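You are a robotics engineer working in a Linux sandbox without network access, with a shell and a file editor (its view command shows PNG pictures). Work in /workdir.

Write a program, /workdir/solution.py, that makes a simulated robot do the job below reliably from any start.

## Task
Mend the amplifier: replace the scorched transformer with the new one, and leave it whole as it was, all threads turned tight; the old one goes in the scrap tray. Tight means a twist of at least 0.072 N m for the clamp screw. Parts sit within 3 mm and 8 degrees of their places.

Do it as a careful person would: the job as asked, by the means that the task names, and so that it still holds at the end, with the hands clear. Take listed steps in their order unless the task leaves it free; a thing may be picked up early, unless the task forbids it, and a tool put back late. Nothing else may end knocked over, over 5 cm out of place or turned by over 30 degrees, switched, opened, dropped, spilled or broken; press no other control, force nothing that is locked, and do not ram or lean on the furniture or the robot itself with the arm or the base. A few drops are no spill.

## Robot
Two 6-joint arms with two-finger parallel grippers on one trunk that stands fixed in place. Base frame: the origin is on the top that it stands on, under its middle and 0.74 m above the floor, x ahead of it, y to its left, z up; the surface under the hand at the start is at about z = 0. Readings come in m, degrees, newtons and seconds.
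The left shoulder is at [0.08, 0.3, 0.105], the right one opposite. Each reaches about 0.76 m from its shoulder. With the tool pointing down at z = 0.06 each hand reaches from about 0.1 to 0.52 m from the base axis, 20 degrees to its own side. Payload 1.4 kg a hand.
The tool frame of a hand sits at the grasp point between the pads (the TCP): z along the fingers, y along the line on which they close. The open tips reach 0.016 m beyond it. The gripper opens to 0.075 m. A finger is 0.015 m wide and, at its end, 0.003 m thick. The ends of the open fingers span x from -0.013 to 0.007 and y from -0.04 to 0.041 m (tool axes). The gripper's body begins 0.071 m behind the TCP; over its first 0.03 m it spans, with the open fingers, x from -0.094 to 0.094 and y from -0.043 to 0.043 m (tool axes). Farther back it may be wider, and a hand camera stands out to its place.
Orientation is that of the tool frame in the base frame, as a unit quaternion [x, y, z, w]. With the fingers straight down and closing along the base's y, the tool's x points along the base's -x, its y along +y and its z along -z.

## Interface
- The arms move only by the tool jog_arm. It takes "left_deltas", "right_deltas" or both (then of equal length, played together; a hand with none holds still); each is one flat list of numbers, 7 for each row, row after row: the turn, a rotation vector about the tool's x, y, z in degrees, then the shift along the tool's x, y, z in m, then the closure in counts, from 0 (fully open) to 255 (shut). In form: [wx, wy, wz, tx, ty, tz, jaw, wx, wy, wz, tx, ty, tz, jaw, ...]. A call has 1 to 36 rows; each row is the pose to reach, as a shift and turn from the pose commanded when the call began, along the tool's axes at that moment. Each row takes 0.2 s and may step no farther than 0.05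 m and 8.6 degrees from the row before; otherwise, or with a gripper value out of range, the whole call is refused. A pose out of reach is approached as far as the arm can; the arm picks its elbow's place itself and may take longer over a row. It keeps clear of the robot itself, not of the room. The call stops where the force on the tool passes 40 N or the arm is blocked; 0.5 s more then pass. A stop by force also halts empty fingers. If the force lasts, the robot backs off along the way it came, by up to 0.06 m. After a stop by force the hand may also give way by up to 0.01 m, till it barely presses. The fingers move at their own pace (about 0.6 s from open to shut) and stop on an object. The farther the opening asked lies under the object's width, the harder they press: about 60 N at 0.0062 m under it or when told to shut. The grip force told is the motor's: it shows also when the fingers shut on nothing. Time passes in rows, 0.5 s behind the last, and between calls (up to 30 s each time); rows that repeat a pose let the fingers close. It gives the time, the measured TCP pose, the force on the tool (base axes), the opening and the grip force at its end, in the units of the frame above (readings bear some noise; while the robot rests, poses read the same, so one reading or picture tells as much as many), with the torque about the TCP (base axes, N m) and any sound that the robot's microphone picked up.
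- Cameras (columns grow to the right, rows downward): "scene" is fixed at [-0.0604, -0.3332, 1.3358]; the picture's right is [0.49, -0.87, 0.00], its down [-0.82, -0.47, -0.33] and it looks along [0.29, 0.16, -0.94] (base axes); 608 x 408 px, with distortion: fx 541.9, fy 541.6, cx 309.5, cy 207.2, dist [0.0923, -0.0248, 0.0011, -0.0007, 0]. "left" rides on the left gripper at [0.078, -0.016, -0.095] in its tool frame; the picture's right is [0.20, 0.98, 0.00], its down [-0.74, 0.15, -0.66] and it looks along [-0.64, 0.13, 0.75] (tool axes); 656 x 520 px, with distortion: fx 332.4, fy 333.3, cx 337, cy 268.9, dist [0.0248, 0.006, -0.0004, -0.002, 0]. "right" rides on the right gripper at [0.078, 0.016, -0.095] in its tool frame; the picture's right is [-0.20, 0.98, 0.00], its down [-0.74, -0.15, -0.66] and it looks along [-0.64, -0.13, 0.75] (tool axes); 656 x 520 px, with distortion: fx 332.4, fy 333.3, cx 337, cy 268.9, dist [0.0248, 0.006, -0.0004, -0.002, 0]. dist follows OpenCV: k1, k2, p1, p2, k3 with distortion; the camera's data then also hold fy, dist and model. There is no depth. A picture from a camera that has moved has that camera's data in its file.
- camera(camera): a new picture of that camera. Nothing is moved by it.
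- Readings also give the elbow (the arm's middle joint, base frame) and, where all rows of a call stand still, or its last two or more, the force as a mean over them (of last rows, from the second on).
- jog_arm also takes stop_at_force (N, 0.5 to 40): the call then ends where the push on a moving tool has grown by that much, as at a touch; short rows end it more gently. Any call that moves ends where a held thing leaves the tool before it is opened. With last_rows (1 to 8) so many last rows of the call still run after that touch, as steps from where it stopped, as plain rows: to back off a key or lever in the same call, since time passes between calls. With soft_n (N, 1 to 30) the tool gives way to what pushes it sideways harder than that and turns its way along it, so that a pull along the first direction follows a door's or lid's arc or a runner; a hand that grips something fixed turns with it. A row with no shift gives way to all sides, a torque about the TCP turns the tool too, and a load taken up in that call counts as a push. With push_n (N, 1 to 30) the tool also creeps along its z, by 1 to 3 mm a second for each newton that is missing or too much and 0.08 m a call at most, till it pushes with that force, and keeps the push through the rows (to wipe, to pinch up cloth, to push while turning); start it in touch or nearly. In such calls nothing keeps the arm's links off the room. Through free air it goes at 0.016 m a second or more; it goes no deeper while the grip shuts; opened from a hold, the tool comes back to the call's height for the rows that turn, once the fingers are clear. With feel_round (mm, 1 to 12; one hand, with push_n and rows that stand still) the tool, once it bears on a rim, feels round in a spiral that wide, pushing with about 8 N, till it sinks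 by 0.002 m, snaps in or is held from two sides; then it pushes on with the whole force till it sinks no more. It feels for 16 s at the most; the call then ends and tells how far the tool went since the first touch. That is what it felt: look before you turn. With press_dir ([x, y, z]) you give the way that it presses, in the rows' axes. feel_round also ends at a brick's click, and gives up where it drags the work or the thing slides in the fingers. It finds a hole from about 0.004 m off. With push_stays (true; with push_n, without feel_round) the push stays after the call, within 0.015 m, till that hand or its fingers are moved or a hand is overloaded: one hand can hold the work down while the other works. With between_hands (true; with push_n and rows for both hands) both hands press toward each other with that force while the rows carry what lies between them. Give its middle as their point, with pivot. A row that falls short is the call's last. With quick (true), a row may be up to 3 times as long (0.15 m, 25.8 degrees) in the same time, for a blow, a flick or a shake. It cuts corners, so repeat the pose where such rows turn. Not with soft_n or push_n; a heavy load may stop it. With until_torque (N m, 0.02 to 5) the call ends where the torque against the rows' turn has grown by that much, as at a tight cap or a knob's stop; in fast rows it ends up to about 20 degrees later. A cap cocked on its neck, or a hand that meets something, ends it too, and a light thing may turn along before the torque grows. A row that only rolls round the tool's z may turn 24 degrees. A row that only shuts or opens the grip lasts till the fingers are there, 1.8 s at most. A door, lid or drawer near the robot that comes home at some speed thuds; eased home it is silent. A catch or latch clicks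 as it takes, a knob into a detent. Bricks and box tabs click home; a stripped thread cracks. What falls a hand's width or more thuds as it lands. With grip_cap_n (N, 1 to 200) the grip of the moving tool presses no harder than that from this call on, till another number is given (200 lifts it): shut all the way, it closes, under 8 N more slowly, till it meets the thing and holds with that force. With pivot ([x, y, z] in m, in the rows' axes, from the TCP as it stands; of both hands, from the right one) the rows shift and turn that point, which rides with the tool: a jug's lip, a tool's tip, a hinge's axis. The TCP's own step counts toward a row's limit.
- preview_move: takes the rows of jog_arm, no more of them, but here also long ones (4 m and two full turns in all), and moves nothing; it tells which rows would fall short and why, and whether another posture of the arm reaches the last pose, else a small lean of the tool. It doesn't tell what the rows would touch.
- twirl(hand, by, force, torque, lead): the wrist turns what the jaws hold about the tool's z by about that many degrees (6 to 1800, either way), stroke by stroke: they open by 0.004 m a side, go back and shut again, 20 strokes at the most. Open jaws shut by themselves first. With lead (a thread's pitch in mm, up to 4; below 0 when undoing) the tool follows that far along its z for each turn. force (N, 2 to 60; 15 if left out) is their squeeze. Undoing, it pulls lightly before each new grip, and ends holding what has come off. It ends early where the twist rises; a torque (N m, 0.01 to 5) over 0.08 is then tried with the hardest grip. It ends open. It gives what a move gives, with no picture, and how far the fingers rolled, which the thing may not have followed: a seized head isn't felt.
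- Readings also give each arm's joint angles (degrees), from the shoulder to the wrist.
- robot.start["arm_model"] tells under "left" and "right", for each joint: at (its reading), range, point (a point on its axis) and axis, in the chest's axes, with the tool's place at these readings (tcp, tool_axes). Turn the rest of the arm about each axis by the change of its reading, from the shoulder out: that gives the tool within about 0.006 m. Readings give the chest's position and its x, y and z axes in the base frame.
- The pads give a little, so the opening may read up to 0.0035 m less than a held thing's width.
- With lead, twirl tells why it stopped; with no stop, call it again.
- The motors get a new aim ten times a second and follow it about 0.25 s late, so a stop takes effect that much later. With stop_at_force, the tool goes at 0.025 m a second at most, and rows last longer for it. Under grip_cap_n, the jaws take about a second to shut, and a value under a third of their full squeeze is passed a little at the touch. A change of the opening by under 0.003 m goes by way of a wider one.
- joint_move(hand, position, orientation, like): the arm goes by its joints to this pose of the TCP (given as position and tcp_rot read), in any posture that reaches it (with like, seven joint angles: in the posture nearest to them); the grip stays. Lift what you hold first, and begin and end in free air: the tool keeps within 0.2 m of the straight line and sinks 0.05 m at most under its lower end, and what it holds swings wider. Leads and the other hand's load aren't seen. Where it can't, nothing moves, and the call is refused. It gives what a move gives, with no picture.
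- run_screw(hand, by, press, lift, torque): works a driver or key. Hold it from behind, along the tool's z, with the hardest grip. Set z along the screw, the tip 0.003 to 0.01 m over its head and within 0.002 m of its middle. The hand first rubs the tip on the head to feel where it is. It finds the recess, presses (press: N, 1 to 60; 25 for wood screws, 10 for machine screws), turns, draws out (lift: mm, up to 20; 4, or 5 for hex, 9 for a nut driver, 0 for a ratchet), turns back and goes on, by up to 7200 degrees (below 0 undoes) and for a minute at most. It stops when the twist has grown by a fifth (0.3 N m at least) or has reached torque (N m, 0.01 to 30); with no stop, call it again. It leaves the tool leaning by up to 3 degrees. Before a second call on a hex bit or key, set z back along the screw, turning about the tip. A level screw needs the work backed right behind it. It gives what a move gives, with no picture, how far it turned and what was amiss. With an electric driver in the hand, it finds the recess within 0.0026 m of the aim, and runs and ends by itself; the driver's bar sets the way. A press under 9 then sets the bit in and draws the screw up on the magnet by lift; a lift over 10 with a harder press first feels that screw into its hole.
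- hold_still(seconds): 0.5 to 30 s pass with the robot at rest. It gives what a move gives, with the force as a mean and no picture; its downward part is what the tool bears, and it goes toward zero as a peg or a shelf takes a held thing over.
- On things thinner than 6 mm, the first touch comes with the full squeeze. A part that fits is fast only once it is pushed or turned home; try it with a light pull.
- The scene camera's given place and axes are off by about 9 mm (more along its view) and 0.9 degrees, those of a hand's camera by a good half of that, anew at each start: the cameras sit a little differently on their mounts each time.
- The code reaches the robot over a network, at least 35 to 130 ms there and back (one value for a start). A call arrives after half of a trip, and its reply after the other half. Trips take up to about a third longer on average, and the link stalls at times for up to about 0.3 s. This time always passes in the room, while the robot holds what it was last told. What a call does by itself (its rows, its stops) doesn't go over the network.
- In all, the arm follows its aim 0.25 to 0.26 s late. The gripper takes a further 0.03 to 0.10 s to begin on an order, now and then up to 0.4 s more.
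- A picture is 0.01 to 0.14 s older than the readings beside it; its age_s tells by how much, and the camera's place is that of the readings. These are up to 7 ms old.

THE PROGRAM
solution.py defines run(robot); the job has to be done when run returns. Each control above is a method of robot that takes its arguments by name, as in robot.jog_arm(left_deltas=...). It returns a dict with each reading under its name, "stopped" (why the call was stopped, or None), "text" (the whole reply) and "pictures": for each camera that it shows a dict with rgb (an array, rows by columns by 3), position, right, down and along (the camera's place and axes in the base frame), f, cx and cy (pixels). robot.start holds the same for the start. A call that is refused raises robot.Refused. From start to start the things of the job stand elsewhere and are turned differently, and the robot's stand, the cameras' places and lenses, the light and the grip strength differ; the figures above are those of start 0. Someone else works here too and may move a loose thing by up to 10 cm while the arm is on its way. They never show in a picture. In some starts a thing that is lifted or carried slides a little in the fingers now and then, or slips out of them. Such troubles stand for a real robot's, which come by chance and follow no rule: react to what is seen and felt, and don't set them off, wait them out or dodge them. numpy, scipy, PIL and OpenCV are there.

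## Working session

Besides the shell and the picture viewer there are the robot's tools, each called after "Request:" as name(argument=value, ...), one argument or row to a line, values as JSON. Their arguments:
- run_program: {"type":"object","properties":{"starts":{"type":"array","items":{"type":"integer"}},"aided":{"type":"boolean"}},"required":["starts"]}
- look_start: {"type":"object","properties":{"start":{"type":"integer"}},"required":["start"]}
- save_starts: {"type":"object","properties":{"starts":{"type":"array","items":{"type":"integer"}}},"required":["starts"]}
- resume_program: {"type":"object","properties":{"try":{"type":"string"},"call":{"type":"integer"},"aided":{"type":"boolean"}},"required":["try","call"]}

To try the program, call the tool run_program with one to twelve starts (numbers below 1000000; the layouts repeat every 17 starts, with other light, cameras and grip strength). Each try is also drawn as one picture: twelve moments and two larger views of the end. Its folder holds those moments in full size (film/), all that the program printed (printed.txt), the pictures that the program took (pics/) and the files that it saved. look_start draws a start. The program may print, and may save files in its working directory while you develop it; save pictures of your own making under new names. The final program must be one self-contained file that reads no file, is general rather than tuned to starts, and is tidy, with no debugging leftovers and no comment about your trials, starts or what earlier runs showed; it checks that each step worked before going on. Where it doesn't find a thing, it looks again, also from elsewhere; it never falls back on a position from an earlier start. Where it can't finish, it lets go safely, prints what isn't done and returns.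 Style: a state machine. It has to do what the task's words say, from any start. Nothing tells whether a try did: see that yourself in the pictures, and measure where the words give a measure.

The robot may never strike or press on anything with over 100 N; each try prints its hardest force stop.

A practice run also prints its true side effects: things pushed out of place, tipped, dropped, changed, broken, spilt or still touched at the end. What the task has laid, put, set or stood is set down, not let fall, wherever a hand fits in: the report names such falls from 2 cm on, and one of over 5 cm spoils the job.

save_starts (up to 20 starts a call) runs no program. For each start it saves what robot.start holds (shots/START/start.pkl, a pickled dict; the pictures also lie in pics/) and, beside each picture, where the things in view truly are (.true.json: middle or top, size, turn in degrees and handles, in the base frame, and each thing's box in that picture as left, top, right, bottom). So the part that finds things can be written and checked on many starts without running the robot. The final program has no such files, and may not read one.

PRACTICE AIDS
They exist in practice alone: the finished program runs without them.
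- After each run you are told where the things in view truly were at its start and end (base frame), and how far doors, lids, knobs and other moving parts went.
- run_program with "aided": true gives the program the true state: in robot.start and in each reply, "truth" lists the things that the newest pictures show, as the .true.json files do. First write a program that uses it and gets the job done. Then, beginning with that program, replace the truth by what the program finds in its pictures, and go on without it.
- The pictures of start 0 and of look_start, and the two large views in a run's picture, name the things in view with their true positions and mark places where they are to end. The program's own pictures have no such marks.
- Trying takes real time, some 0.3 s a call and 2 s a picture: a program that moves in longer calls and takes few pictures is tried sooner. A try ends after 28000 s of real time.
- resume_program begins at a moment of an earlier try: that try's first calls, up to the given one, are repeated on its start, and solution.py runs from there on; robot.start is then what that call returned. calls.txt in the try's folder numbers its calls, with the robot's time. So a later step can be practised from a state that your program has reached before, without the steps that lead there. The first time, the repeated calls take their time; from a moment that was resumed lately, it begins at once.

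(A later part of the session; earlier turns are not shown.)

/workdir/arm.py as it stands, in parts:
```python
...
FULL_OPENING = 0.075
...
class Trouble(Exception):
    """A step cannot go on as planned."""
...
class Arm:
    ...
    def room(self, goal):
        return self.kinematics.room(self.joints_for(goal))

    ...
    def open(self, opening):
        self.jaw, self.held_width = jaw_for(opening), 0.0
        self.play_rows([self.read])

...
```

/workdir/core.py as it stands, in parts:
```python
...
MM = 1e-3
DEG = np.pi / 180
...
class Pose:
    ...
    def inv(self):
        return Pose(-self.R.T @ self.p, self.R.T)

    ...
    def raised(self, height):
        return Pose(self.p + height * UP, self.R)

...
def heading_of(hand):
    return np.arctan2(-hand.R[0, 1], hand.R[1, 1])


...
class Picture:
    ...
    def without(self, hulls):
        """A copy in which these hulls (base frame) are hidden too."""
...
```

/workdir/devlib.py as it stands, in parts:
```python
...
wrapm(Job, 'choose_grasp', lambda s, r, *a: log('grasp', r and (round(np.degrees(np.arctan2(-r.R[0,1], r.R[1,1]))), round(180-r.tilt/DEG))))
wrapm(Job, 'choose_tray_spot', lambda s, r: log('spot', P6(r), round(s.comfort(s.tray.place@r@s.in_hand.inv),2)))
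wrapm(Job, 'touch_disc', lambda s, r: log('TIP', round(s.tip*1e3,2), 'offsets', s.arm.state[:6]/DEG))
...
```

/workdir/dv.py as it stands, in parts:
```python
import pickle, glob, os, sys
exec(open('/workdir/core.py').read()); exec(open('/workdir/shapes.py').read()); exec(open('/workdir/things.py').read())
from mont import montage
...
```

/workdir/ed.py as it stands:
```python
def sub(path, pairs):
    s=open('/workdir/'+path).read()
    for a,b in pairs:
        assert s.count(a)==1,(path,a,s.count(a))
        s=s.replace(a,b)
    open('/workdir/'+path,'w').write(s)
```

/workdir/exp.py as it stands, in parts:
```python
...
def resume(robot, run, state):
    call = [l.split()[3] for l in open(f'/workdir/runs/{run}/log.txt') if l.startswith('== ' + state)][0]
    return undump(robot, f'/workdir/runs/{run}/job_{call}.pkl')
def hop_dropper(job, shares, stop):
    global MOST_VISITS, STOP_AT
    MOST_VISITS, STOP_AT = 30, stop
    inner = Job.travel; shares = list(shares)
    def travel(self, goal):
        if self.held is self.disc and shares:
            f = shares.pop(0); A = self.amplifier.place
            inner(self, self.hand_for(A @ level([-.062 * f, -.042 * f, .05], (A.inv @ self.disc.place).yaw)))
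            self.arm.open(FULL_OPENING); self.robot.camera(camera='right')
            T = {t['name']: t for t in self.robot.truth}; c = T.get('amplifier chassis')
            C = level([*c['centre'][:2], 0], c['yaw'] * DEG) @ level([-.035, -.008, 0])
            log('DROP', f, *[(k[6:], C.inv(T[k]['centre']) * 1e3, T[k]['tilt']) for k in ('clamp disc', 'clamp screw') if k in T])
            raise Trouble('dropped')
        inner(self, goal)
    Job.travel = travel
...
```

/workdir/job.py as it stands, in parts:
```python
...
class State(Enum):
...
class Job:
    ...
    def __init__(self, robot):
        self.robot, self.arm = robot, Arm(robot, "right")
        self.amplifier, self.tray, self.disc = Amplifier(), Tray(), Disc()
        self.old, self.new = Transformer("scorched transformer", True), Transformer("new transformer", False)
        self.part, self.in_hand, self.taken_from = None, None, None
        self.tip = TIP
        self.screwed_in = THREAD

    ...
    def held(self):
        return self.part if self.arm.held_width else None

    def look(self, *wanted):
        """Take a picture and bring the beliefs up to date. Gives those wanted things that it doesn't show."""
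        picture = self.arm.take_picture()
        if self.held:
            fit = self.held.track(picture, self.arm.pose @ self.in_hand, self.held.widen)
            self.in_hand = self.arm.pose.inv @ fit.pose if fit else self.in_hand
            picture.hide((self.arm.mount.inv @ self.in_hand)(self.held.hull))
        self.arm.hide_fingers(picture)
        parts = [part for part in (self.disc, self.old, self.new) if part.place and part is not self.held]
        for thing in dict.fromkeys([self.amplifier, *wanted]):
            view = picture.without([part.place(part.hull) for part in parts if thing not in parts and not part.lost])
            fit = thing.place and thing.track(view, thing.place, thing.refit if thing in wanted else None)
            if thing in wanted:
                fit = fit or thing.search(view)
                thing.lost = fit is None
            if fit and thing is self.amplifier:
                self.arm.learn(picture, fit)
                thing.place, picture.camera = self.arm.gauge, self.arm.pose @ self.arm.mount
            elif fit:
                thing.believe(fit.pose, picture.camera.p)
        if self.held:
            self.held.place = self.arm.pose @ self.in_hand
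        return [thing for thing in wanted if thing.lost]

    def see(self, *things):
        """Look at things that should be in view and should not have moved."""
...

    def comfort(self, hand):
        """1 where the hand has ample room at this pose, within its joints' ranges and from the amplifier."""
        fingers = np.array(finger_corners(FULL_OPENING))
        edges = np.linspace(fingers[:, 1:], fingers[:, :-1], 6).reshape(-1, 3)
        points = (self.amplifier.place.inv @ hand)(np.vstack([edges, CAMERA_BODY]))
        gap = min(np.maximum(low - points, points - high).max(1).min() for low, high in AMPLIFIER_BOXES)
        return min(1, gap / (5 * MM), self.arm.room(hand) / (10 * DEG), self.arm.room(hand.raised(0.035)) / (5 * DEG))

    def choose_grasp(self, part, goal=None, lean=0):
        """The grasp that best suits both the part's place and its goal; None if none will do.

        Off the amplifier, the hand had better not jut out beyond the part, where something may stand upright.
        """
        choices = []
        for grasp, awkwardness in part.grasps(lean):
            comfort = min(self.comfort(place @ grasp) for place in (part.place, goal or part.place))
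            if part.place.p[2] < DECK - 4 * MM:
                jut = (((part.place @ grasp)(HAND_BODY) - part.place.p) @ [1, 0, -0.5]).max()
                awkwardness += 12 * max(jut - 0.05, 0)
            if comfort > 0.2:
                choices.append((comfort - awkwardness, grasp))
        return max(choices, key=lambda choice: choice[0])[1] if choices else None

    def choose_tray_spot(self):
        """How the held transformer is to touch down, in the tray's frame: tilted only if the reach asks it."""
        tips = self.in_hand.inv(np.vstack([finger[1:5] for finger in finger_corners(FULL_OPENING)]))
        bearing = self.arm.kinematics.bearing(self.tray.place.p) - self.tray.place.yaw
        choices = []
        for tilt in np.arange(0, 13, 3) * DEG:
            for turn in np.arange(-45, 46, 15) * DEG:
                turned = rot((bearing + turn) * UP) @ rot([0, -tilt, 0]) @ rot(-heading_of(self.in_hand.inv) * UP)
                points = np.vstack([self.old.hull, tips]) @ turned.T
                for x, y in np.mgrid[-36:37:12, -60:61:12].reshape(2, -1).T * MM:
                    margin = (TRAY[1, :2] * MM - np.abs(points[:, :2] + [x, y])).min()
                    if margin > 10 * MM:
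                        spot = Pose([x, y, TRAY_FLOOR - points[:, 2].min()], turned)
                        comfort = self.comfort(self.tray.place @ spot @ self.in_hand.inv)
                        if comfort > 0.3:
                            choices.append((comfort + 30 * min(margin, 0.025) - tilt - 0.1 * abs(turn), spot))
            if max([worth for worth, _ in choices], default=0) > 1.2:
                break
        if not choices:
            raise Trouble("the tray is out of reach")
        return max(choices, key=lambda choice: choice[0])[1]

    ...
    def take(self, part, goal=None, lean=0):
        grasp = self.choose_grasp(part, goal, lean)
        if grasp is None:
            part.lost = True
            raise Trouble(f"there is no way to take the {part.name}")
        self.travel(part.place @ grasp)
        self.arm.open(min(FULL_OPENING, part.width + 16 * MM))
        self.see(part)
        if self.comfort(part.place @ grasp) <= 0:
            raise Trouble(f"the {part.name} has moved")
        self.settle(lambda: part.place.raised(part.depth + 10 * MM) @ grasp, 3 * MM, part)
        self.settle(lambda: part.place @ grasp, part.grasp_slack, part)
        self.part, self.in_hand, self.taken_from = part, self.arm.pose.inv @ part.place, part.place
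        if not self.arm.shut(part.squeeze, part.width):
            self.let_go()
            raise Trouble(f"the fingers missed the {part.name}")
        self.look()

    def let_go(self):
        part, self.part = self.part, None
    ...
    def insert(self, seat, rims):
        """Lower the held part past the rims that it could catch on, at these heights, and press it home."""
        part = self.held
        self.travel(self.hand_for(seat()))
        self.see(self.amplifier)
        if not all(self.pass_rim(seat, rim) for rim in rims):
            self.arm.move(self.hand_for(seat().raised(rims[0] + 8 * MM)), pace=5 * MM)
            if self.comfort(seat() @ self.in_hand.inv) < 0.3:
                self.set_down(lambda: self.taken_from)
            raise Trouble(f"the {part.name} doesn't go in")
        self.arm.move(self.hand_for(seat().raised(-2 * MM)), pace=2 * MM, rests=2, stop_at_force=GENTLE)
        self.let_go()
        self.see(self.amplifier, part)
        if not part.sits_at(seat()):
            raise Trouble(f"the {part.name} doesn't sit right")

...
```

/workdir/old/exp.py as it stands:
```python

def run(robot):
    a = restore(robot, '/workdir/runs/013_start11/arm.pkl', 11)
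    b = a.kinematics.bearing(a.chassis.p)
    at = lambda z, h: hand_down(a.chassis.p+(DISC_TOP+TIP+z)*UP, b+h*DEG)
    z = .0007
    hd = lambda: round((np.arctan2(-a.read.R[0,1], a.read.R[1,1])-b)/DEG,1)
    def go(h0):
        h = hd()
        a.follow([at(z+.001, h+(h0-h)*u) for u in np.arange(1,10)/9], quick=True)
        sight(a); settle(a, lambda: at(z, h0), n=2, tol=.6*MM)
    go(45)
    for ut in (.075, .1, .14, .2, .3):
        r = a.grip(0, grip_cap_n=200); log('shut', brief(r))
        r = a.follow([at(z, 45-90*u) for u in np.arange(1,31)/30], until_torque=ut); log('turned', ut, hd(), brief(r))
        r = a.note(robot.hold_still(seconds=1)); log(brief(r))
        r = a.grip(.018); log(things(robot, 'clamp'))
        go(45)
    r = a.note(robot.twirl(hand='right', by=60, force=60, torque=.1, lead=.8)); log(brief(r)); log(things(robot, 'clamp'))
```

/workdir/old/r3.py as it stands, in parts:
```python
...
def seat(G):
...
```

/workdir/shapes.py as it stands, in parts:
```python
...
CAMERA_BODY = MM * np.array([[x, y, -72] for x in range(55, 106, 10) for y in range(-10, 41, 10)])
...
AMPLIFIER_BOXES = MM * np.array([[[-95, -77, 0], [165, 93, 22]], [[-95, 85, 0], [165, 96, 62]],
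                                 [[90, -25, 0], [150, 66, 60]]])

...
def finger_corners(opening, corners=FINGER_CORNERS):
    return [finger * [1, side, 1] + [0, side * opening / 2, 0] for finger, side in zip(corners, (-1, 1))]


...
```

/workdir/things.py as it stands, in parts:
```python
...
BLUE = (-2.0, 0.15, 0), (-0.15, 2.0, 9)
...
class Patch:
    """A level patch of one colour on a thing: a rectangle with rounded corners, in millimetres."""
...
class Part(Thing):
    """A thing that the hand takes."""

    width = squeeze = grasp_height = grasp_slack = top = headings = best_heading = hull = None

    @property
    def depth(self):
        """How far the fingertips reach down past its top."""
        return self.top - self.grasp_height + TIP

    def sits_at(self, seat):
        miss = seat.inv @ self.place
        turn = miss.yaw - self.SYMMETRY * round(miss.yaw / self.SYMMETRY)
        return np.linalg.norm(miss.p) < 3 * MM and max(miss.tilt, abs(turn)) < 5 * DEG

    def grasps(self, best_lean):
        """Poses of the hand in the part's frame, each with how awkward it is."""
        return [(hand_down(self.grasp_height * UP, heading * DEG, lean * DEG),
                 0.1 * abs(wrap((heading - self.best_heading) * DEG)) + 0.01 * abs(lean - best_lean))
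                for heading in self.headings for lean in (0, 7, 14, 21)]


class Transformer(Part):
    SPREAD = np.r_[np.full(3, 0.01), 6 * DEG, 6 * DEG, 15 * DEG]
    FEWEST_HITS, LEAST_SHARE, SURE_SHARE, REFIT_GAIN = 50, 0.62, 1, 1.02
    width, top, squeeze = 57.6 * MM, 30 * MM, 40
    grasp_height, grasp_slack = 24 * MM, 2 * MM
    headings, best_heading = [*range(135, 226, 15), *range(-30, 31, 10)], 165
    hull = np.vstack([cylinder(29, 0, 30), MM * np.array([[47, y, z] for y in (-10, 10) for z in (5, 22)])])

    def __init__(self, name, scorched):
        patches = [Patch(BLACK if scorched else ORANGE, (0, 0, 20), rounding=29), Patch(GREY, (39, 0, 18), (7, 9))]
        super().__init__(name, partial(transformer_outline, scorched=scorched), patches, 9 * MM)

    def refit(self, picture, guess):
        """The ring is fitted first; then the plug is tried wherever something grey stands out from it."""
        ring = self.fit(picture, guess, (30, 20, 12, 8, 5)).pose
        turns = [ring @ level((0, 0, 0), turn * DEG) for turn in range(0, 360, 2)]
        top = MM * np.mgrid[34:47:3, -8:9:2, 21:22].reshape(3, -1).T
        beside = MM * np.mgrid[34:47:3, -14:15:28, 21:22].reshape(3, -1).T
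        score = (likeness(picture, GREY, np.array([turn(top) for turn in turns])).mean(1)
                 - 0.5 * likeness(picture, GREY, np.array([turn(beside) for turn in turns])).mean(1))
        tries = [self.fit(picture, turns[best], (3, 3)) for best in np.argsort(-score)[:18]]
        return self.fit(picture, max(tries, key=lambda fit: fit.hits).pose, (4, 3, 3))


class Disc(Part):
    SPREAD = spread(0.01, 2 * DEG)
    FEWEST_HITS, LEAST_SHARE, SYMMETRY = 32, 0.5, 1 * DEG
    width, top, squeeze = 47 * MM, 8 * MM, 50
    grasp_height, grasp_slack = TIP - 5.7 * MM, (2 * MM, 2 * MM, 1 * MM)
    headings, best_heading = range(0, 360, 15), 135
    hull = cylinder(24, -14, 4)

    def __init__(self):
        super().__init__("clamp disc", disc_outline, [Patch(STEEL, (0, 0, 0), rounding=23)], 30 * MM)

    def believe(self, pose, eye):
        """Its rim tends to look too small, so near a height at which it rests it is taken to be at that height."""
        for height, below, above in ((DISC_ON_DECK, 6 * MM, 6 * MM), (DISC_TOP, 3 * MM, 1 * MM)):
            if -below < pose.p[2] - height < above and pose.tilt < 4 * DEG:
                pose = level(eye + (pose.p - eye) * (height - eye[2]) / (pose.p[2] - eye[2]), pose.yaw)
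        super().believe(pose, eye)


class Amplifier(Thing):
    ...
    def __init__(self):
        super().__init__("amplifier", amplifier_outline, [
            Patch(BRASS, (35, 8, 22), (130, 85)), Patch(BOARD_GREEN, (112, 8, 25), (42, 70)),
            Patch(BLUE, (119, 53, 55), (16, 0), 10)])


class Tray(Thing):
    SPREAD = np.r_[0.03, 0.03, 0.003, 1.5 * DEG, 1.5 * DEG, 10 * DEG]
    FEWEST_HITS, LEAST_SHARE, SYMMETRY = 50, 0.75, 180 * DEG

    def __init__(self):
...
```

Request:
resume_program(
  try="031_start42",
  call=117,
  aided=true,
)

```text
start 42: the program ran to its end; ended at 573 s after 552 calls; force stops 0; side effects: none; picture: runs/034_start42/film.png
truly, at the start (base frame, m): amplifier chassis middle [0.283, -0.192, 0.031], turned -74.0 degrees; new transformer middle [0.466, -0.236, 0.015], turned 68.0 degrees; clamp disc middle [0.266, -0.16, 0.053], turned -74.0 degrees; scorched transformer middle [0.269, -0.17, 0.037], turned -74.0 degrees; yellow test lead middle [0.37, 0.27, 0.003]; red test lead middle [0.369, 0.38, 0.003]; yellow plug middle [0.246, 0.297, 0.007], turned -90.0 degrees; red plug middle [0.256, 0.353, 0.007], turned -90.0 degrees; yellow plug middle [0.246, 0.243, 0.007], turned -90.0 degrees; spares board middle [0.373, -0.46, 0.011], turned -88.0 degrees; scrap tray middle [0.35, 0.09, 0.015], turned -107.0 degrees; cross screwdriver middle [0.375, -0.522, 0.024], turned 2.0 degrees; leaflet middle [0.637, -0.193, 0.133], turned -91.0 degrees; yellow polishing cloth middle [0.569, 0.56, 0.017], its own corners [[0.551, 0.566, 0.001], [0.525, 0.49, 0.001], [0.629, 0.551, 0.001], [0.66, 0.613, 0.001]], 22% lying open; blue test lead middle [0.369, -0.66, 0.003]; drive drum middle [0.08,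 -0.495, 0.013], turned -86.0 degrees
truly, at the end (base frame, m): amplifier chassis middle [0.283, -0.192, 0.031], turned -74.0 degrees; new transformer middle [0.466, -0.236, 0.015], turned 68.0 degrees; clamp disc middle [0.219, -0.122, 0.029], turned -74.0 degrees; scorched transformer middle [0.269, -0.17, 0.037], turned -74.0 degrees; scrap top [0.35, 0.09, 0.004], turned -107.0 degrees; red test lead middle [0.369, 0.38, 0.003]; red plug middle [0.256, 0.353, 0.007], turned -90.0 degrees; yellow plug middle [0.246, 0.297, 0.007], turned -90.0 degrees; yellow test lead middle [0.37, 0.27, 0.003]; spares board middle [0.373, -0.46, 0.011], turned -88.0 degrees; cross screwdriver middle [0.375, -0.522, 0.024], turned 2.0 degrees; yellow polishing cloth middle [0.569, 0.56, 0.017], its own corners [[0.551, 0.566, 0.001], [0.525, 0.49, 0.001], [0.629, 0.551, 0.001], [0.66, 0.613, 0.001]], 22% lying open; leaflet middle [0.637, -0.193, 0.133], turned -91.0 degrees; drive drum middle [0.08, -0.495, 0.013], turned -86.0 degrees; scrap tray middle [0.35, 0.09, 0.015], turned -107.0 degrees; blue plug middle [0.246, -0.633, 0.007], turned -90.0 degrees
d.
While trying to lift the clamp disc off: the hand doesn't get where it should.
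While trying to lift the clamp disc off: the hand doesn't get where it should.
While trying to lift the clamp disc off: the hand doesn't get where it should.
While trying to lift the clamp disc off: the hand doesn't get where it should.
While trying to lift the clamp disc off: the hand doesn't get where it should.
While trying to lift the clamp disc off: the hand doesn't get where it should.
While trying to lift the clamp disc off: the hand doesn't get where it should.
While trying to lift the clamp disc off: the hand doesn't get where it should.
While trying to lift the clamp disc off: the hand doesn't get where it should.
While trying to lift the clamp disc off: the hand doesn't get where it should.
While trying to lift the clamp disc off: the hand doesn't get where it should.
While trying to lift the clamp disc off: the hand doesn't get where it should.
While trying to lift the clamp disc off: the hand doesn't get where it should.
While trying to lift the clamp disc off: the hand doesn't get where it should.
While trying to lift the clamp disc off: the hand doesn't get where it should.
While trying to lift the clamp disc off: the hand doesn't get where it should.
While trying to lift the clamp disc off: the hand doesn't get where it should.
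While trying to lift the clamp disc off: the hand doesn't get where it should.
While trying to lift the clamp disc off: the hand doesn't get where it should.
While trying to lift the clamp disc off: the hand doesn't get where it should.
While trying to lift the clamp disc off: the hand doesn't get where it should.
While trying to lift the clamp disc off: the hand doesn't get where it should.
While trying to lift the clamp disc off: the hand doesn't get where it should.
While trying to lift the clamp disc off: the hand doesn't get where it should.
While trying to lift the clamp disc off: the hand doesn't get where it should.
While trying to lift the clamp disc off: the hand doesn't get where it should.
While trying to lift the clamp disc off: the hand doesn't get where it should.
While trying to lift the clamp disc off: the hand doesn't get where it should.
Not done: lift the clamp disc off; lay the clamp disc aside; lift the scorched transformer out; lay the scorched transformer in the scrap tray; pick up the new transformer; plug the new transformer in; pick the clamp disc up again; put the clamp disc back; turn the clamp screw tight.
```

```bash
cd /workdir && ./ev 034_start42 200 | head -60
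```

```text
== PARK_DISC 118 DROP 0.1 ('disc', array([-6.6, -2.9, 59. ]), 0) ('screw', array([-6.9, -3.9, 58. ]), 0)
!! TROUBLE dropped ['park_disc:949', 'set_down:1186', 'travel:1407']
== PARK_DISC 125 == LIFT_DISC 125 grasp (135, 0)
== PARK_DISC 138 DROP 0.2 ('disc', array([-12.1, -7.6, 59. ]), 0) ('screw', array([-12.4, -8.6, 64. ]), 0)
!! TROUBLE dropped ['park_disc:949', 'set_down:1186', 'travel:1407']
== PARK_DISC 144 == LIFT_DISC 144 grasp (135, 0)
== PARK_DISC 157 DROP 0.8 ('disc', array([-50.2, -35.2, 29. ]), 0) ('screw', array([-49.9, -34.2, 34. ]), 1)
!! TROUBLE dropped ['park_disc:949', 'set_down:1186', 'travel:1407']
L163  cla - | SEARCH cla 64/64 [208.8 -123.3 33.5 0.6 -0. ] TRUE [218. -122. 29.] 0 -74.0
== PARK_DISC 163 == LIFT_DISC 163 grasp (135, 0)
 169 t212 rows 5 {'stop_at_force': 15} F [-3.1 -1.4 2.1] Tz -0.01 w 62.7 0.0 stopped in row 3 (right hand): the force on the tool changed by as muc
 171 t213 rows 4 {'stop_at_force': 15} F [-0.7 0.8 4.9] Tz -0.07 w 62.7 0.0 stopped in row 2 (right hand): the force on the tool changed by as muc
 173 t214 rows 4 {'stop_at_force': 15} F [-0.9 -1.1 0.6] Tz -0.03 w 62.7 0.0 stopped in row 2 (right hand): the force on the tool changed by as muc
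 175 t216 rows 4 {'stop_at_force': 15} F [-0.6 0.1 3.4] Tz -0.02 w 62.7 0.1 stopped in row 2 (right hand): the force on the tool changed by as muc
 177 t217 rows 4 {'stop_at_force': 15} F [-2.7 -1.1 -0.3] Tz 0.0 w 62.7 0.0 stopped in row 2 (right hand): the force on the tool changed by as muc
 179 t218 rows 4 {'stop_at_force': 15} F [-1.4 -2.1 1.3] Tz 0.0 w 62.7 0.1 stopped in row 2 (right hand): the force on the tool changed by as muc
!! TROUBLE the hand doesn't get where it should ['lift_disc:935', 'take:1172', 'settle:1159']
== LIFT_DISC 180 grasp (135, 0)
 187 t225 rows 5 {'stop_at_force': 15} F [-2. -1.9 -0.4] Tz -0.06 w 62.7 0.2 stopped in row 3 (right hand): the force on the tool changed by as muc
 189 t226 rows 4 {'stop_at_force': 15} F [-0.4 -0.2 0.6] Tz -0.01 w 62.7 0.2 stopped in row 2 (right hand): the force on the tool changed by as muc
 191 t228 rows 4 {'stop_at_force': 15} F [-2.4 -1.3 0.6] Tz -0.03 w 62.7 0.0 stopped in row 2 (right hand): the force on the tool changed by as muc
 193 t229 rows 4 {'stop_at_force': 15} F [-1.7 -3. -0.4] Tz 0.02 w 62.7 0.0 stopped in row 2 (right hand): the force on the tool changed by as muc
 195 t230 rows 4 {'stop_at_force': 15} F [-2.8 -2.8 -0.7] Tz -0.02 w 62.7 0.0 stopped in row 2 (right hand): the force on the tool changed by as muc
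 197 t231 rows 4 {'stop_at_force': 15} F [-2.5 -1.3 0.7] Tz 0.0 w 62.7 0.0 stopped in row 2 (right hand): the force on the tool changed by as muc
!! TROUBLE the hand doesn't get where it should ['lift_disc:935', 'take:1172', 'settle:1159']
== LIFT_DISC 198 grasp (135, 0)
 205 t238 rows 4 {'stop_at_force': 15} F [-1.6 -1.3 0.5] Tz -0.02 w 62.7 0.1 stopped in row 2 (right hand): the force on the tool changed by as muc
 207 t239 rows 4 {'stop_at_force': 15} F [-1.5 -1.4 1.2] Tz -0.01 w 62.7 0.0 stopped in row 2 (right hand): the force on the tool changed by as muc
 209 t240 rows 4 {'stop_at_force': 15} F [-1.6 -2.4 -1.1] Tz -0.04 w 62.7 0.0 stopped in row 2 (right hand): the force on the tool changed by as muc
 211 t242 rows 4 {'stop_at_force': 15} F [1.2 2.7 0. ] Tz -0.02 w 62.7 0.0 stopped in row 2 (right hand): the force on the tool changed by as muc
 213 t243 rows 4 {'stop_at_force': 15} F [-1.2 -0.9 0.6] Tz -0.01 w 62.7 0.1 stopped in row 2 (right hand): the force on the tool changed by as muc
 215 t244 rows 4 {'stop_at_force': 15} F [-0.5 -0.9 -0.3] Tz -0.02 w 62.7 0.2 stopped in row 2 (right hand): the force on the tool changed by as muc
!! TROUBLE the hand doesn't get where it should ['lift_disc:935', 'take:1172', 'settle:1159']
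== LIFT_DISC 216 grasp (135, 0)
 223 t251 rows 5 {'stop_at_force': 15} F [-1. -1.7 -0.5] Tz -0.03 w 62.7 0.2 stopped in row 3 (right hand): the force on the tool changed by as muc
 225 t252 rows 4 {'stop_at_force': 15} F [-3.3 -2.8 0.9] Tz 0.0 w 62.7 0.0 stopped in row 2 (right hand): the force on the tool changed by as muc
 227 t253 rows 4 {'stop_at_force': 15} F [-0.3 -0.6 1. ] Tz -0.05 w 62.7 0.1 stopped in row 2 (right hand): the force on the tool changed by as muc
 229 t254 rows 4 {'stop_at_force': 15} F [-1.8 -0.5 -0.1] Tz -0.04 w 62.7 0.1 stopped in row 2 (right hand): the force on the tool changed by as muc
 231 t256 rows 4 {'stop_at_force': 15} F [-2.4 -1.5 -0.2] Tz -0.03 w 62.7 0.0 stopped in row 2 (right hand): the force on the tool changed by as muc
 233 t257 rows 4 {'stop_at_force': 15} F [-2. -1.1 0.3] Tz -0.05 w 62.7 0.0 stopped in row 2 (right hand): the force on the tool changed by as muc
!! TROUBLE the hand doesn't get where it should ['lift_disc:935', 'take:1172', 'settle:1159']
== LIFT_DISC 234 grasp (135, 0)
 241 t264 rows 5 {'stop_at_force': 15} F [-0.7 -0.3 1.6] Tz -0.01 w 62.7 0.1 stopped in row 3 (right hand): the force on the tool changed by as muc
 243 t265 rows 4 {'stop_at_force': 15} F [-1.2 0.6 4. ] Tz -0.01 w 62.7 0.0 stopped in row 2 (right hand): the force on the tool changed by as muc
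 245 t266 rows 4 {'stop_at_force': 15} F [-2.2 -1.9 -0.3] Tz 0.01 w 62.7 0.0 stopped in row 2 (right hand): the force on the tool changed by as muc
 247 t267 rows 4 {'stop_at_force': 15} F [-2.6 -2.5 -0.1] Tz -0.01 w 62.7 0.0 stopped in row 2 (right hand): the force on the tool changed by as muc
 249 t268 rows 4 {'stop_at_force': 15} F [0.2 1.2 1. ] Tz -0.06 w 62.7 0.0 stopped in row 2 (right hand): the force on the tool changed by as muc
 251 t270 rows 4 {'stop_at_force': 15} F [-1.7 -1. 0.4] Tz -0.01 w 62.7 0.0 stopped in row 2 (right hand): the force on the tool changed by as muc
!! TROUBLE the hand doesn't get where it should ['lift_disc:935', 'take:1172', 'settle:1159']
== LIFT_DISC 252 grasp (135, 0)
 259 t277 rows 5 {'stop_at_force': 15} F [-3. -1.4 -0.4] Tz -0.02 w 62.7 0.1 stopped in row 3 (right hand): the force on the tool changed by as muc
 261 t278 rows 4 {'stop_at_force': 15} F [-3.2 -3.6 0.7] Tz -0.02 w 62.7 0.1 stopped in row 2 (right hand): the force on the tool changed by as muc
 263 t279 rows 4 {'stop_at_force': 15} F [-1.3 -1.1 0. ] Tz 0.02 w 62.7 0.1 stopped in row 2 (right hand): the force on the tool changed by as muc
 265 t280 rows 4 {'stop_at_force': 15} F [0.3 1.4 3.3] Tz 0.03 w 62.7 0.1 stopped in row 2 (right hand): the force on the tool changed by as muc
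 267 t281 rows 4 {'stop_at_force': 15} F [-1. 0.2 2.2] Tz 0.02 w 62.7 0.1 stopped in row 2 (right hand): the force on the tool changed by as muc
 269 t283 rows 4 {'stop_at_force': 15} F [-1.1 -2. -0.8] Tz -0.01 w 62.7 0.0 stopped in row 2 (right hand): the force on the tool changed by as muc
!! TROUBLE the hand doesn't get where it should ['lift_disc:935', 'take:1172', 'settle:1159']
== LIFT_DISC 270 grasp (135, 0)
 277 t290 rows 5 {'stop_at_force': 15} F [-2.1 -0.8 -0.1] Tz 0.01 w 62.7 0.1 stopped in row 2 (right hand): the force on the tool changed by as muc
 279 t291 rows 4 {'stop_at_force': 15} F [-1.5 -1.5 0.2] Tz -0.02 w 62.7 0.2 stopped in row 2 (right hand): the force on the tool changed by as muc
```

```bash
cd /workdir && python - <<'E'
from ed import sub
sub('shapes.py', [
("""                                 [[90, -25, 0], [150, 66, 60]]])""", """                                 [[90, -25, 0], [150, 66, 60]], [[-11, -11, 0], [52, 11, 43]]])"""),
])
sub('job.py', [
('''    def comfort(self, hand):
        """1 where the hand has ample room at this pose, within its joints' ranges and from the amplifier."""
        fingers = np.array(finger_corners(FULL_OPENING))
        edges = np.linspace(fingers[:, 1:], fingers[:, :-1], 6).reshape(-1, 3)
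        points = (self.amplifier.place.inv @ hand)(np.vstack([edges, CAMERA_BODY]))
        gap = min(np.maximum(low - points, points - high).max(1).min() for low, high in AMPLIFIER_BOXES)
        return min(1, gap / (5 * MM), self.arm.room(hand) / (10 * DEG), self.arm.room(hand.raised(0.035)) / (5 * DEG))
''','''    def comfort(self, hand, part):
        """1 where the hand has ample room at this pose: in its joints, from the amplifier and from other parts."""
        fingers = np.array(finger_corners(part.opening))
        edges = np.linspace(fingers[:, 1:], fingers[:, :-1], 6).reshape(-1, 3)
        points = hand(np.vstack([edges, CAMERA_BODY]))
        gap = min(self.amplifier.gap(points), *(other.gap(points) for other in self.lying if other is not part))
        return min(1, gap / (5 * MM), self.arm.room(hand) / (10 * DEG), self.arm.room(hand.raised(0.035)) / (5 * DEG))
'''),
('''        Off the amplifier, the hand had better not jut out beyond the part, where something may stand upright.
        """
        choices = []
        for grasp, awkwardness in part.grasps(lean):
            comfort = min(self.comfort(place @ grasp) for place in (part.place, goal or part.place))
''','''        Off the amplifier, the hand had better not jut out beyond the part, where something may stand upright.
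        Nor should it come again in a way that has just failed.
        """
        choices = []
        for grasp, awkwardness in part.grasps(lean):
            comfort = min(self.comfort(place @ grasp, part) for place in (part.place, goal or part.place))
            awkwardness += 0.3 * sum(np.cos(heading_of(grasp) - heading_of(failed)) ** 2 for failed in self.failed_grasps)
'''),
("self.comfort(self.tray.place @ spot @ self.in_hand.inv)", "self.comfort(self.tray.place @ spot @ self.in_hand.inv, self.old)"),
("""        self.arm.open(min(FULL_OPENING, part.width + 16 * MM))
        self.see(part)
        if self.comfort(part.place @ grasp) <= 0:
            raise Trouble(f"the {part.name} has moved")
""","""        self.arm.open(part.opening)
        self.see(part)
        if self.comfort(part.place @ grasp, part) <= 0:
            raise Trouble(f"the {part.name} has moved")
        self.failed_grasps.append(grasp)
"""),
("""            raise Trouble(f"the fingers missed the {part.name}")
        self.look()
""","""            raise Trouble(f"the fingers missed the {part.name}")
        self.failed_grasps.clear()
        self.look()
"""),
("self.comfort(seat() @ self.in_hand.inv) < 0.3", "self.comfort(seat() @ self.in_hand.inv, part) < 0.3"),
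("""        self.part, self.in_hand, self.taken_from = None, None, None
""","""        self.part, self.in_hand, self.taken_from, self.failed_grasps = None, None, None, []
"""),
("""        return self.part if self.arm.held_width else None
""","""        return self.part if self.arm.held_width else None

    @property
    def lying(self):
        return [part for part in (self.disc, self.old, self.new) if part.place and part is not self.held]
"""),
("""        parts = [part for part in (self.disc, self.old, self.new) if part.place and part is not self.held]
        for thing in dict.fromkeys([self.amplifier, *wanted]):
            view = picture.without([part.place(part.hull) for part in parts if thing not in parts and not part.lost])
""","""        for thing in dict.fromkeys([self.amplifier, *wanted]):
            covers = [] if thing in self.lying else [part.place(part.hull) for part in self.lying if not part.lost]
            view = picture.without(covers)
"""),
])
sub('things.py', [
("    width = squeeze = grasp_height =", "    width = opening = squeeze = grasp_height ="),
("""    def sits_at(self, seat):
""", '''    def gap(self, points):
        """How far the nearest of these points is from its round body; a little closer will do on top."""
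        x, y, z = self.place.inv(points).T
        return np.maximum(np.hypot(x, y) - self.width / 2, z - self.top + 3 * MM).min()

    def sits_at(self, seat):
'''),
("    width, top, squeeze = 57.6 * MM, 30 * MM, 40", "    width, opening, top, squeeze = 57.6 * MM, 74 * MM, 30 * MM, 40"),
("    width, top, squeeze = 47 * MM, 8 * MM, 50", "    width, opening, top, squeeze = 47 * MM, 63 * MM, 8 * MM, 50"),
("""            Patch(BLUE, (119, 53, 55), (16, 0), 10)])
""", '''            Patch(BLUE, (119, 53, 55), (16, 0), 10)])

    def gap(self, points):
        """How far the nearest of these points is from it."""
        points = self.place.inv(points)
        return min(np.maximum(low - points, points - high).max(1).min() for low, high in AMPLIFIER_BOXES)
'''),
])
sub('devlib.py', [("s.comfort(s.tray.place@r@s.in_hand.inv)", "s.comfort(s.tray.place@r@s.in_hand.inv, s.old)")])
E
cat s6.py
```

```text
from dv import *
exec(open('arm.py').read()); exec(open('job.py').read())
class R: pass
known={0:('023_start17',160),3:('023_start20',None),14:('023_start31',None)}
for n in range(17):
    r=R(); r.start=pickle.load(open(f'shots/{n}/start.pkl','rb')); j=Job(r)
    C,N,T,L=true_poses(n); j.amplifier.place=C; j.tray.place=T; j.new.place=N; j.old.place=j.ring_seat(); j.disc.place=j.disc_seat()
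    if n in known:
        run,c=known[n]; k=int(open(f'runs/{run}/log.txt').read().split('== LIFT_NEW call ')[1].split()[0]); c=[x for x in calls(run) if x>k][2]
        N=j.new.place=rload(run,c).places['new']
    f=lambda g: g and (round(heading_of(g)/DEG), round(180-g.tilt/DEG))
    gd=j.choose_grasp(j.disc,C@PARKED_DISC); go=j.choose_grasp(j.old,lean=21); gn=j.choose_grasp(j.new,j.ring_seat())
    lf=L.get('leaflet'); out=[]
    if lf:
      F=level([*lf['centre'][:2],0],lf['yaw']*DEG+np.pi/2)
      for H in (j.disc.place@gd,j.old.place@go,N@gn,j.ring_seat()@gn,j.at_screw(0),j.at_screw(0,.5),j.at_screw(0,-.5),j.at_screw(0,-1),j.at_screw(0,1)):
        P=(F.inv@H)(np.vstack([HAND_BODY,*finger_corners(.075)])); P=P[np.abs(P[:,1])<.23]
        out.append(-(P[:,0]+.0965-.505*P[:,2]).max()*1e3 if len(P) else 999)
    print(n,'disc',f(gd),'old',f(go),'new',f(gn),round(N.tilt/DEG),round(min(j.comfort(N@gn),j.comfort(j.ring_seat()@gn)),2),np.array(out).round())
```

```bash
cd /workdir && sed -i 's/j.comfort(N@gn)/j.comfort(N@gn,j.new)/; s/j.comfort(j.ring_seat()@gn)/j.comfort(j.ring_seat()@gn,j.new)/; s/gd=j.choose_grasp(j.disc,C@PARKED_DISC); go=j.choose_grasp(j.old,lean=21); gn=/gd=j.choose_grasp(j.disc,C@PARKED_DISC); j.disc.place=C@PARKED_DISC; go=j.choose_grasp(j.old,lean=21); j.old.place=T; gn=/; s/j.disc.place@gd,j.old.place@go/j.disc_seat()@gd,j.ring_seat()@go/' s6.py && python s6.py; cat explib.py > exp.py; cat >> exp.py <<'E'
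def run(robot):
    job = resume(robot, '031_start42', 'PARK_DISC')
    hop_dropper(job, (.8, .7, .3, .6, .4, .5), 'LIFT_OLD'); job.run(State.PARK_DISC)
E
sed -i 's/MOST_VISITS, STOP_AT = 30, stop/MOST_VISITS, STOP_AT = 14, stop/' exp.py explib.py; sed -i 's/|thud|force on"/|thud"/' ev; sh mk
```

```text
0 disc (135, 0) old (165, 21) new (135, 0) 19 1 [213. 221.  11. 200. 211. 214. 222. 215. 235.]
1 disc (135, 0) old (165, 21) new (20, 0) 0 1 [174. 186.  93. 168. 176. 190. 183. 185. 201.]
2 disc (135, 0) old (165, 21) new (-150, 0) 0 1 [204. 213. 107. 211. 203. 209. 213. 208. 227.]
3 disc (135, 0) old (165, 21) new (-150, 0) 15 1 [ 96. 108.  66. 106.  98. 109. 106. 106. 123.]
4 disc (135, 0) old (165, 21) new (-10, 0) 0 1 [292. 249. 105. 255. 270. 289. 275. 281. 295.]
5 disc (135, 0) old (165, 21) new (165, 0) 0 1 [253. 267. 108. 254. 256. 267. 265. 263. 281.]
6 disc (135, 0) old (165, 21) new (30, 0) 0 1 [115. 126.  69. 101. 122. 117. 128. 118. 135.]
7 disc (135, 0) old (165, 21) new (165, 0) 0 1 [188. 200. 999. 177. 189. 205. 195. 198. 214.]
8 disc (135, 0) old (165, 21) new (-165, 0) 0 1 [243. 250.  41. 248. 242. 247. 252. 247. 266.]
9 disc (135, 0) old (165, 21) new (135, 0) 0 1 [ 85.  99. 233.  72.  90.  94. 100.  94. 113.]
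10 disc (135, 0) old (165, 21) new (-165, 0) 0 1 [288. 300.  45. 300. 291. 307. 296. 300. 315.]
11 disc (135, 0) old (165, 21) new (-165, 0) 0 1 [148. 160.  52. 160. 151. 159. 159. 157. 175.]
12 disc (135, 0) old (165, 21) new (150, 0) 0 1 [258. 216. 109. 245. 237. 242. 246. 242. 261.]
13 disc (135, 0) old (165, 21) new (135, 0) 0 1 [ 81.  95. 216.  68.  90.  84.  94.  85. 100.]
14 disc (135, 0) old (165, 21) new (165, 0) 12 1 [209. 221.  36. 216. 212. 229. 218. 222. 237.]
15 disc (135, 0) old (165, 21) new (-150, 0) 0 1 [106. 119.  99. 117. 108. 115. 118. 114. 133.]
16 disc (135, 0) old (165, 21) new (135, 0) 0 1 [175. 183.  52. 162. 171. 184. 179. 180. 196.]
```

Request:
resume_program(
  try="031_start42",
  call=117,
  aided=true,
)

```text
start 42: the program ran to its end; ended at 367 s after 149 calls; force stops 0; side effects: none; picture: runs/035_start42/film.png
truly, at the start (base frame, m): amplifier chassis middle [0.283, -0.192, 0.031], turned -74.0 degrees; new transformer middle [0.466, -0.236, 0.015], turned 68.0 degrees; clamp disc middle [0.266, -0.16, 0.053], turned -74.0 degrees; scorched transformer middle [0.269, -0.17, 0.037], turned -74.0 degrees; yellow test lead middle [0.37, 0.27, 0.003]; red test lead middle [0.369, 0.38, 0.003]; yellow plug middle [0.246, 0.297, 0.007], turned -90.0 degrees; red plug middle [0.256, 0.353, 0.007], turned -90.0 degrees; yellow plug middle [0.246, 0.243, 0.007], turned -90.0 degrees; spares board middle [0.373, -0.46, 0.011], turned -88.0 degrees; scrap tray middle [0.35, 0.09, 0.015], turned -107.0 degrees; cross screwdriver middle [0.375, -0.522, 0.024], turned 2.0 degrees; leaflet middle [0.637, -0.193, 0.133], turned -91.0 degrees; yellow polishing cloth middle [0.569, 0.56, 0.017], its own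 corners [[0.551, 0.566, 0.001], [0.525, 0.49, 0.001], [0.629, 0.551, 0.001], [0.66, 0.613, 0.001]], 22% lying open; blue test lead middle [0.369, -0.66, 0.003]; drive drum middle [0.08, -0.495, 0.013], turned -86.0 degrees
truly, at the end (base frame, m): amplifier chassis middle [0.283, -0.192, 0.031], turned -74.0 degrees; new transformer middle [0.466, -0.236, 0.015], turned 68.0 degrees; clamp disc middle [0.229, -0.131, 0.038], turned -88.0 degrees; scorched transformer middle [0.269, -0.17, 0.037], turned -74.0 degrees; scrap top [0.35, 0.09, 0.004], turned -107.0 degrees; red test lead middle [0.369, 0.38, 0.003]; red plug middle [0.256, 0.407, 0.007], turned -90.0 degrees; red plug middle [0.256, 0.353, 0.007], turned -90.0 degrees; yellow plug middle [0.246, 0.297, 0.007], turned -90.0 degrees; yellow test lead middle [0.37, 0.27, 0.003]; spares board middle [0.373, -0.46, 0.011], turned -88.0 degrees; cross screwdriver middle [0.375, -0.522, 0.024], turned 2.0 degrees; yellow polishing cloth middle [0.569, 0.56, 0.017], its own corners [[0.551, 0.566, 0.001], [0.525, 0.49, 0.001], [0.629, 0.551, 0.001], [0.66, 0.613, 0.001]], 22% lying open; leaflet middle [0.637, -0.193, 0.133], turned -91.0 degrees; drive drum middle [0.08, -0.495, 0.013], turned -86.0 degrees; scrap tray middle [0.35, 0.09, 0.015], turned -107.0 degrees
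While trying to lay the clamp disc aside: dropped.
While trying to lay the clamp disc aside: dropped.
While trying to lay the clamp disc aside: dropped.
While trying to lay the clamp disc aside: dropped.
While trying to lay the clamp disc aside: the load has slipped out of the fingers.
While trying to lay the clamp disc aside: dropped.
While trying to lift the clamp disc off: there is no way to take the clamp disc.
While trying to lift the clamp disc off: there is no way to take the clamp disc.
While trying to lift the clamp disc off: there is no way to take the clamp disc.
While trying to lift the clamp disc off: there is no way to take the clamp disc.
While trying to lift the clamp disc off: there is no way to take the clamp disc.
While trying to lift the clamp disc off: there is no way to take the clamp disc.
While trying to lift the clamp disc off: there is no way to take the clamp disc.
While trying to lift the clamp disc off: there is no way to take the clamp disc.
While trying to lift the clamp disc off: there is no way to take the clamp disc.
Not done: lift the clamp disc off; lay the clamp disc aside; lift the scorched transformer out; lay the scorched transformer in the scrap tray; pick up the new transformer; plug the new transformer in; pick the clamp disc up again; put the clamp disc back; turn the clamp screw tight.
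```

```bash
cd /workdir && ./ev 035_start42 200 | head -40
```

```text
== PARK_DISC 118 DROP 0.8 ('disc', array([-50.6, -33. , 29. ]), 0) ('screw', array([-50.9, -34. , 34. ]), 1)
!! TROUBLE dropped ['park_disc:959', 'set_down:1204', 'travel:1425']
L125  cla - | SEARCH cla 64/64 [210. -122.2 34.5 0.2 0. ] TRUE [220. -121. 29.] 0 -74.0
== PARK_DISC 125 == LIFT_DISC 125 grasp (165, 0)
== PARK_DISC 138 DROP 0.7 ('disc', array([-42.8, -31.1, 29. ]), 0) ('screw', array([-44. , -31.8, 34. ]), 0)
!! TROUBLE dropped ['park_disc:959', 'set_down:1204', 'travel:1425']
L145  cla - | SEARCH cla 64/64 [214.1 -129.3 34.5 0.4 0. ] TRUE [224. -128. 29.] 0 -74.0
== PARK_DISC 145 == LIFT_DISC 145 grasp (180, 0)
== PARK_DISC 156 DROP 0.3 ('disc', array([-19.1, -13.9, 59. ]), 0) ('screw', array([-18.9, -13. , 64. ]), 0)
!! TROUBLE dropped ['park_disc:959', 'set_down:1204', 'travel:1425']
== PARK_DISC 163 == LIFT_DISC 163 grasp (135, 0)
== PARK_DISC 174 DROP 0.6 ('disc', array([-45.8, -27.1, 29. ]), 0) ('screw', array([-45.8, -27.1, 34. ]), 0)
!! TROUBLE dropped ['park_disc:959', 'set_down:1204', 'travel:1425']
L180  cla - | SEARCH cla 64/64 [216.5 -126. 34.2 0.2 0. ] TRUE [227. -124. 29.] 0 -79.0
== PARK_DISC 180 == LIFT_DISC 180 grasp (180, 0)
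== PARK_DISC 191 !! TROUBLE the load has slipped out of the fingers ['park_disc:959', 'set_down:1204', 'travel:1420', 'travel:1164', 'move:769', 'play_rows:757']
L196  cla - | SEARCH cla 64/64 [212.4 -128.1 34.4 0.3 0. ] TRUE [223. -126. 29.] 0 -82.0
== PARK_DISC 196 == LIFT_DISC 196 grasp (180, 0)
== PARK_DISC 209 DROP 0.5 ('disc', array([-38.5, -27.1, 38. ]), 39) ('screw', array([-38.8, -28.1, 36. ]), 39)
!! TROUBLE dropped ['park_disc:959', 'set_down:1204', 'travel:1425']
L216  cla - | SEARCH cla - TRUE [229. -131. 38.] 39 -88.0
L218  cla - | SEARCH cla - TRUE [229. -131. 38.] 39 -88.0
L220 amp - | cla - | SEARCH cla 39/64 [591.8 -66.5 31.5 3.1 -0. ]
== PARK_DISC 220 == LIFT_DISC 220 grasp None
!! TROUBLE there is no way to take the clamp disc ['lift_disc:945', 'take:1181']
L222 amp - | cla - | SEARCH cla -
L224  cla - | SEARCH cla - TRUE [229. -131. 38.] 39 -88.0
== LIFT_DISC 226 grasp None
!! TROUBLE there is no way to take the clamp disc ['lift_disc:945', 'take:1181']
L228 amp - | cla - | SEARCH cla -
L230  cla - | SEARCH cla - TRUE [229. -131. 38.] 39 -88.0
== LIFT_DISC 232 grasp None
!! TROUBLE there is no way to take the clamp disc ['lift_disc:945', 'take:1181']
L234 amp - | cla - | SEARCH cla -
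L236  cla - | SEARCH cla - TRUE [229. -131. 38.] 39 -88.0
== LIFT_DISC 238 grasp None
!! TROUBLE there is no way to take the clamp disc ['lift_disc:945', 'take:1181']
L240 amp - | cla - | SEARCH cla -
L242  cla - | SEARCH cla - TRUE [229. -131. 38.] 39 -88.0
== LIFT_DISC 244 grasp None
```

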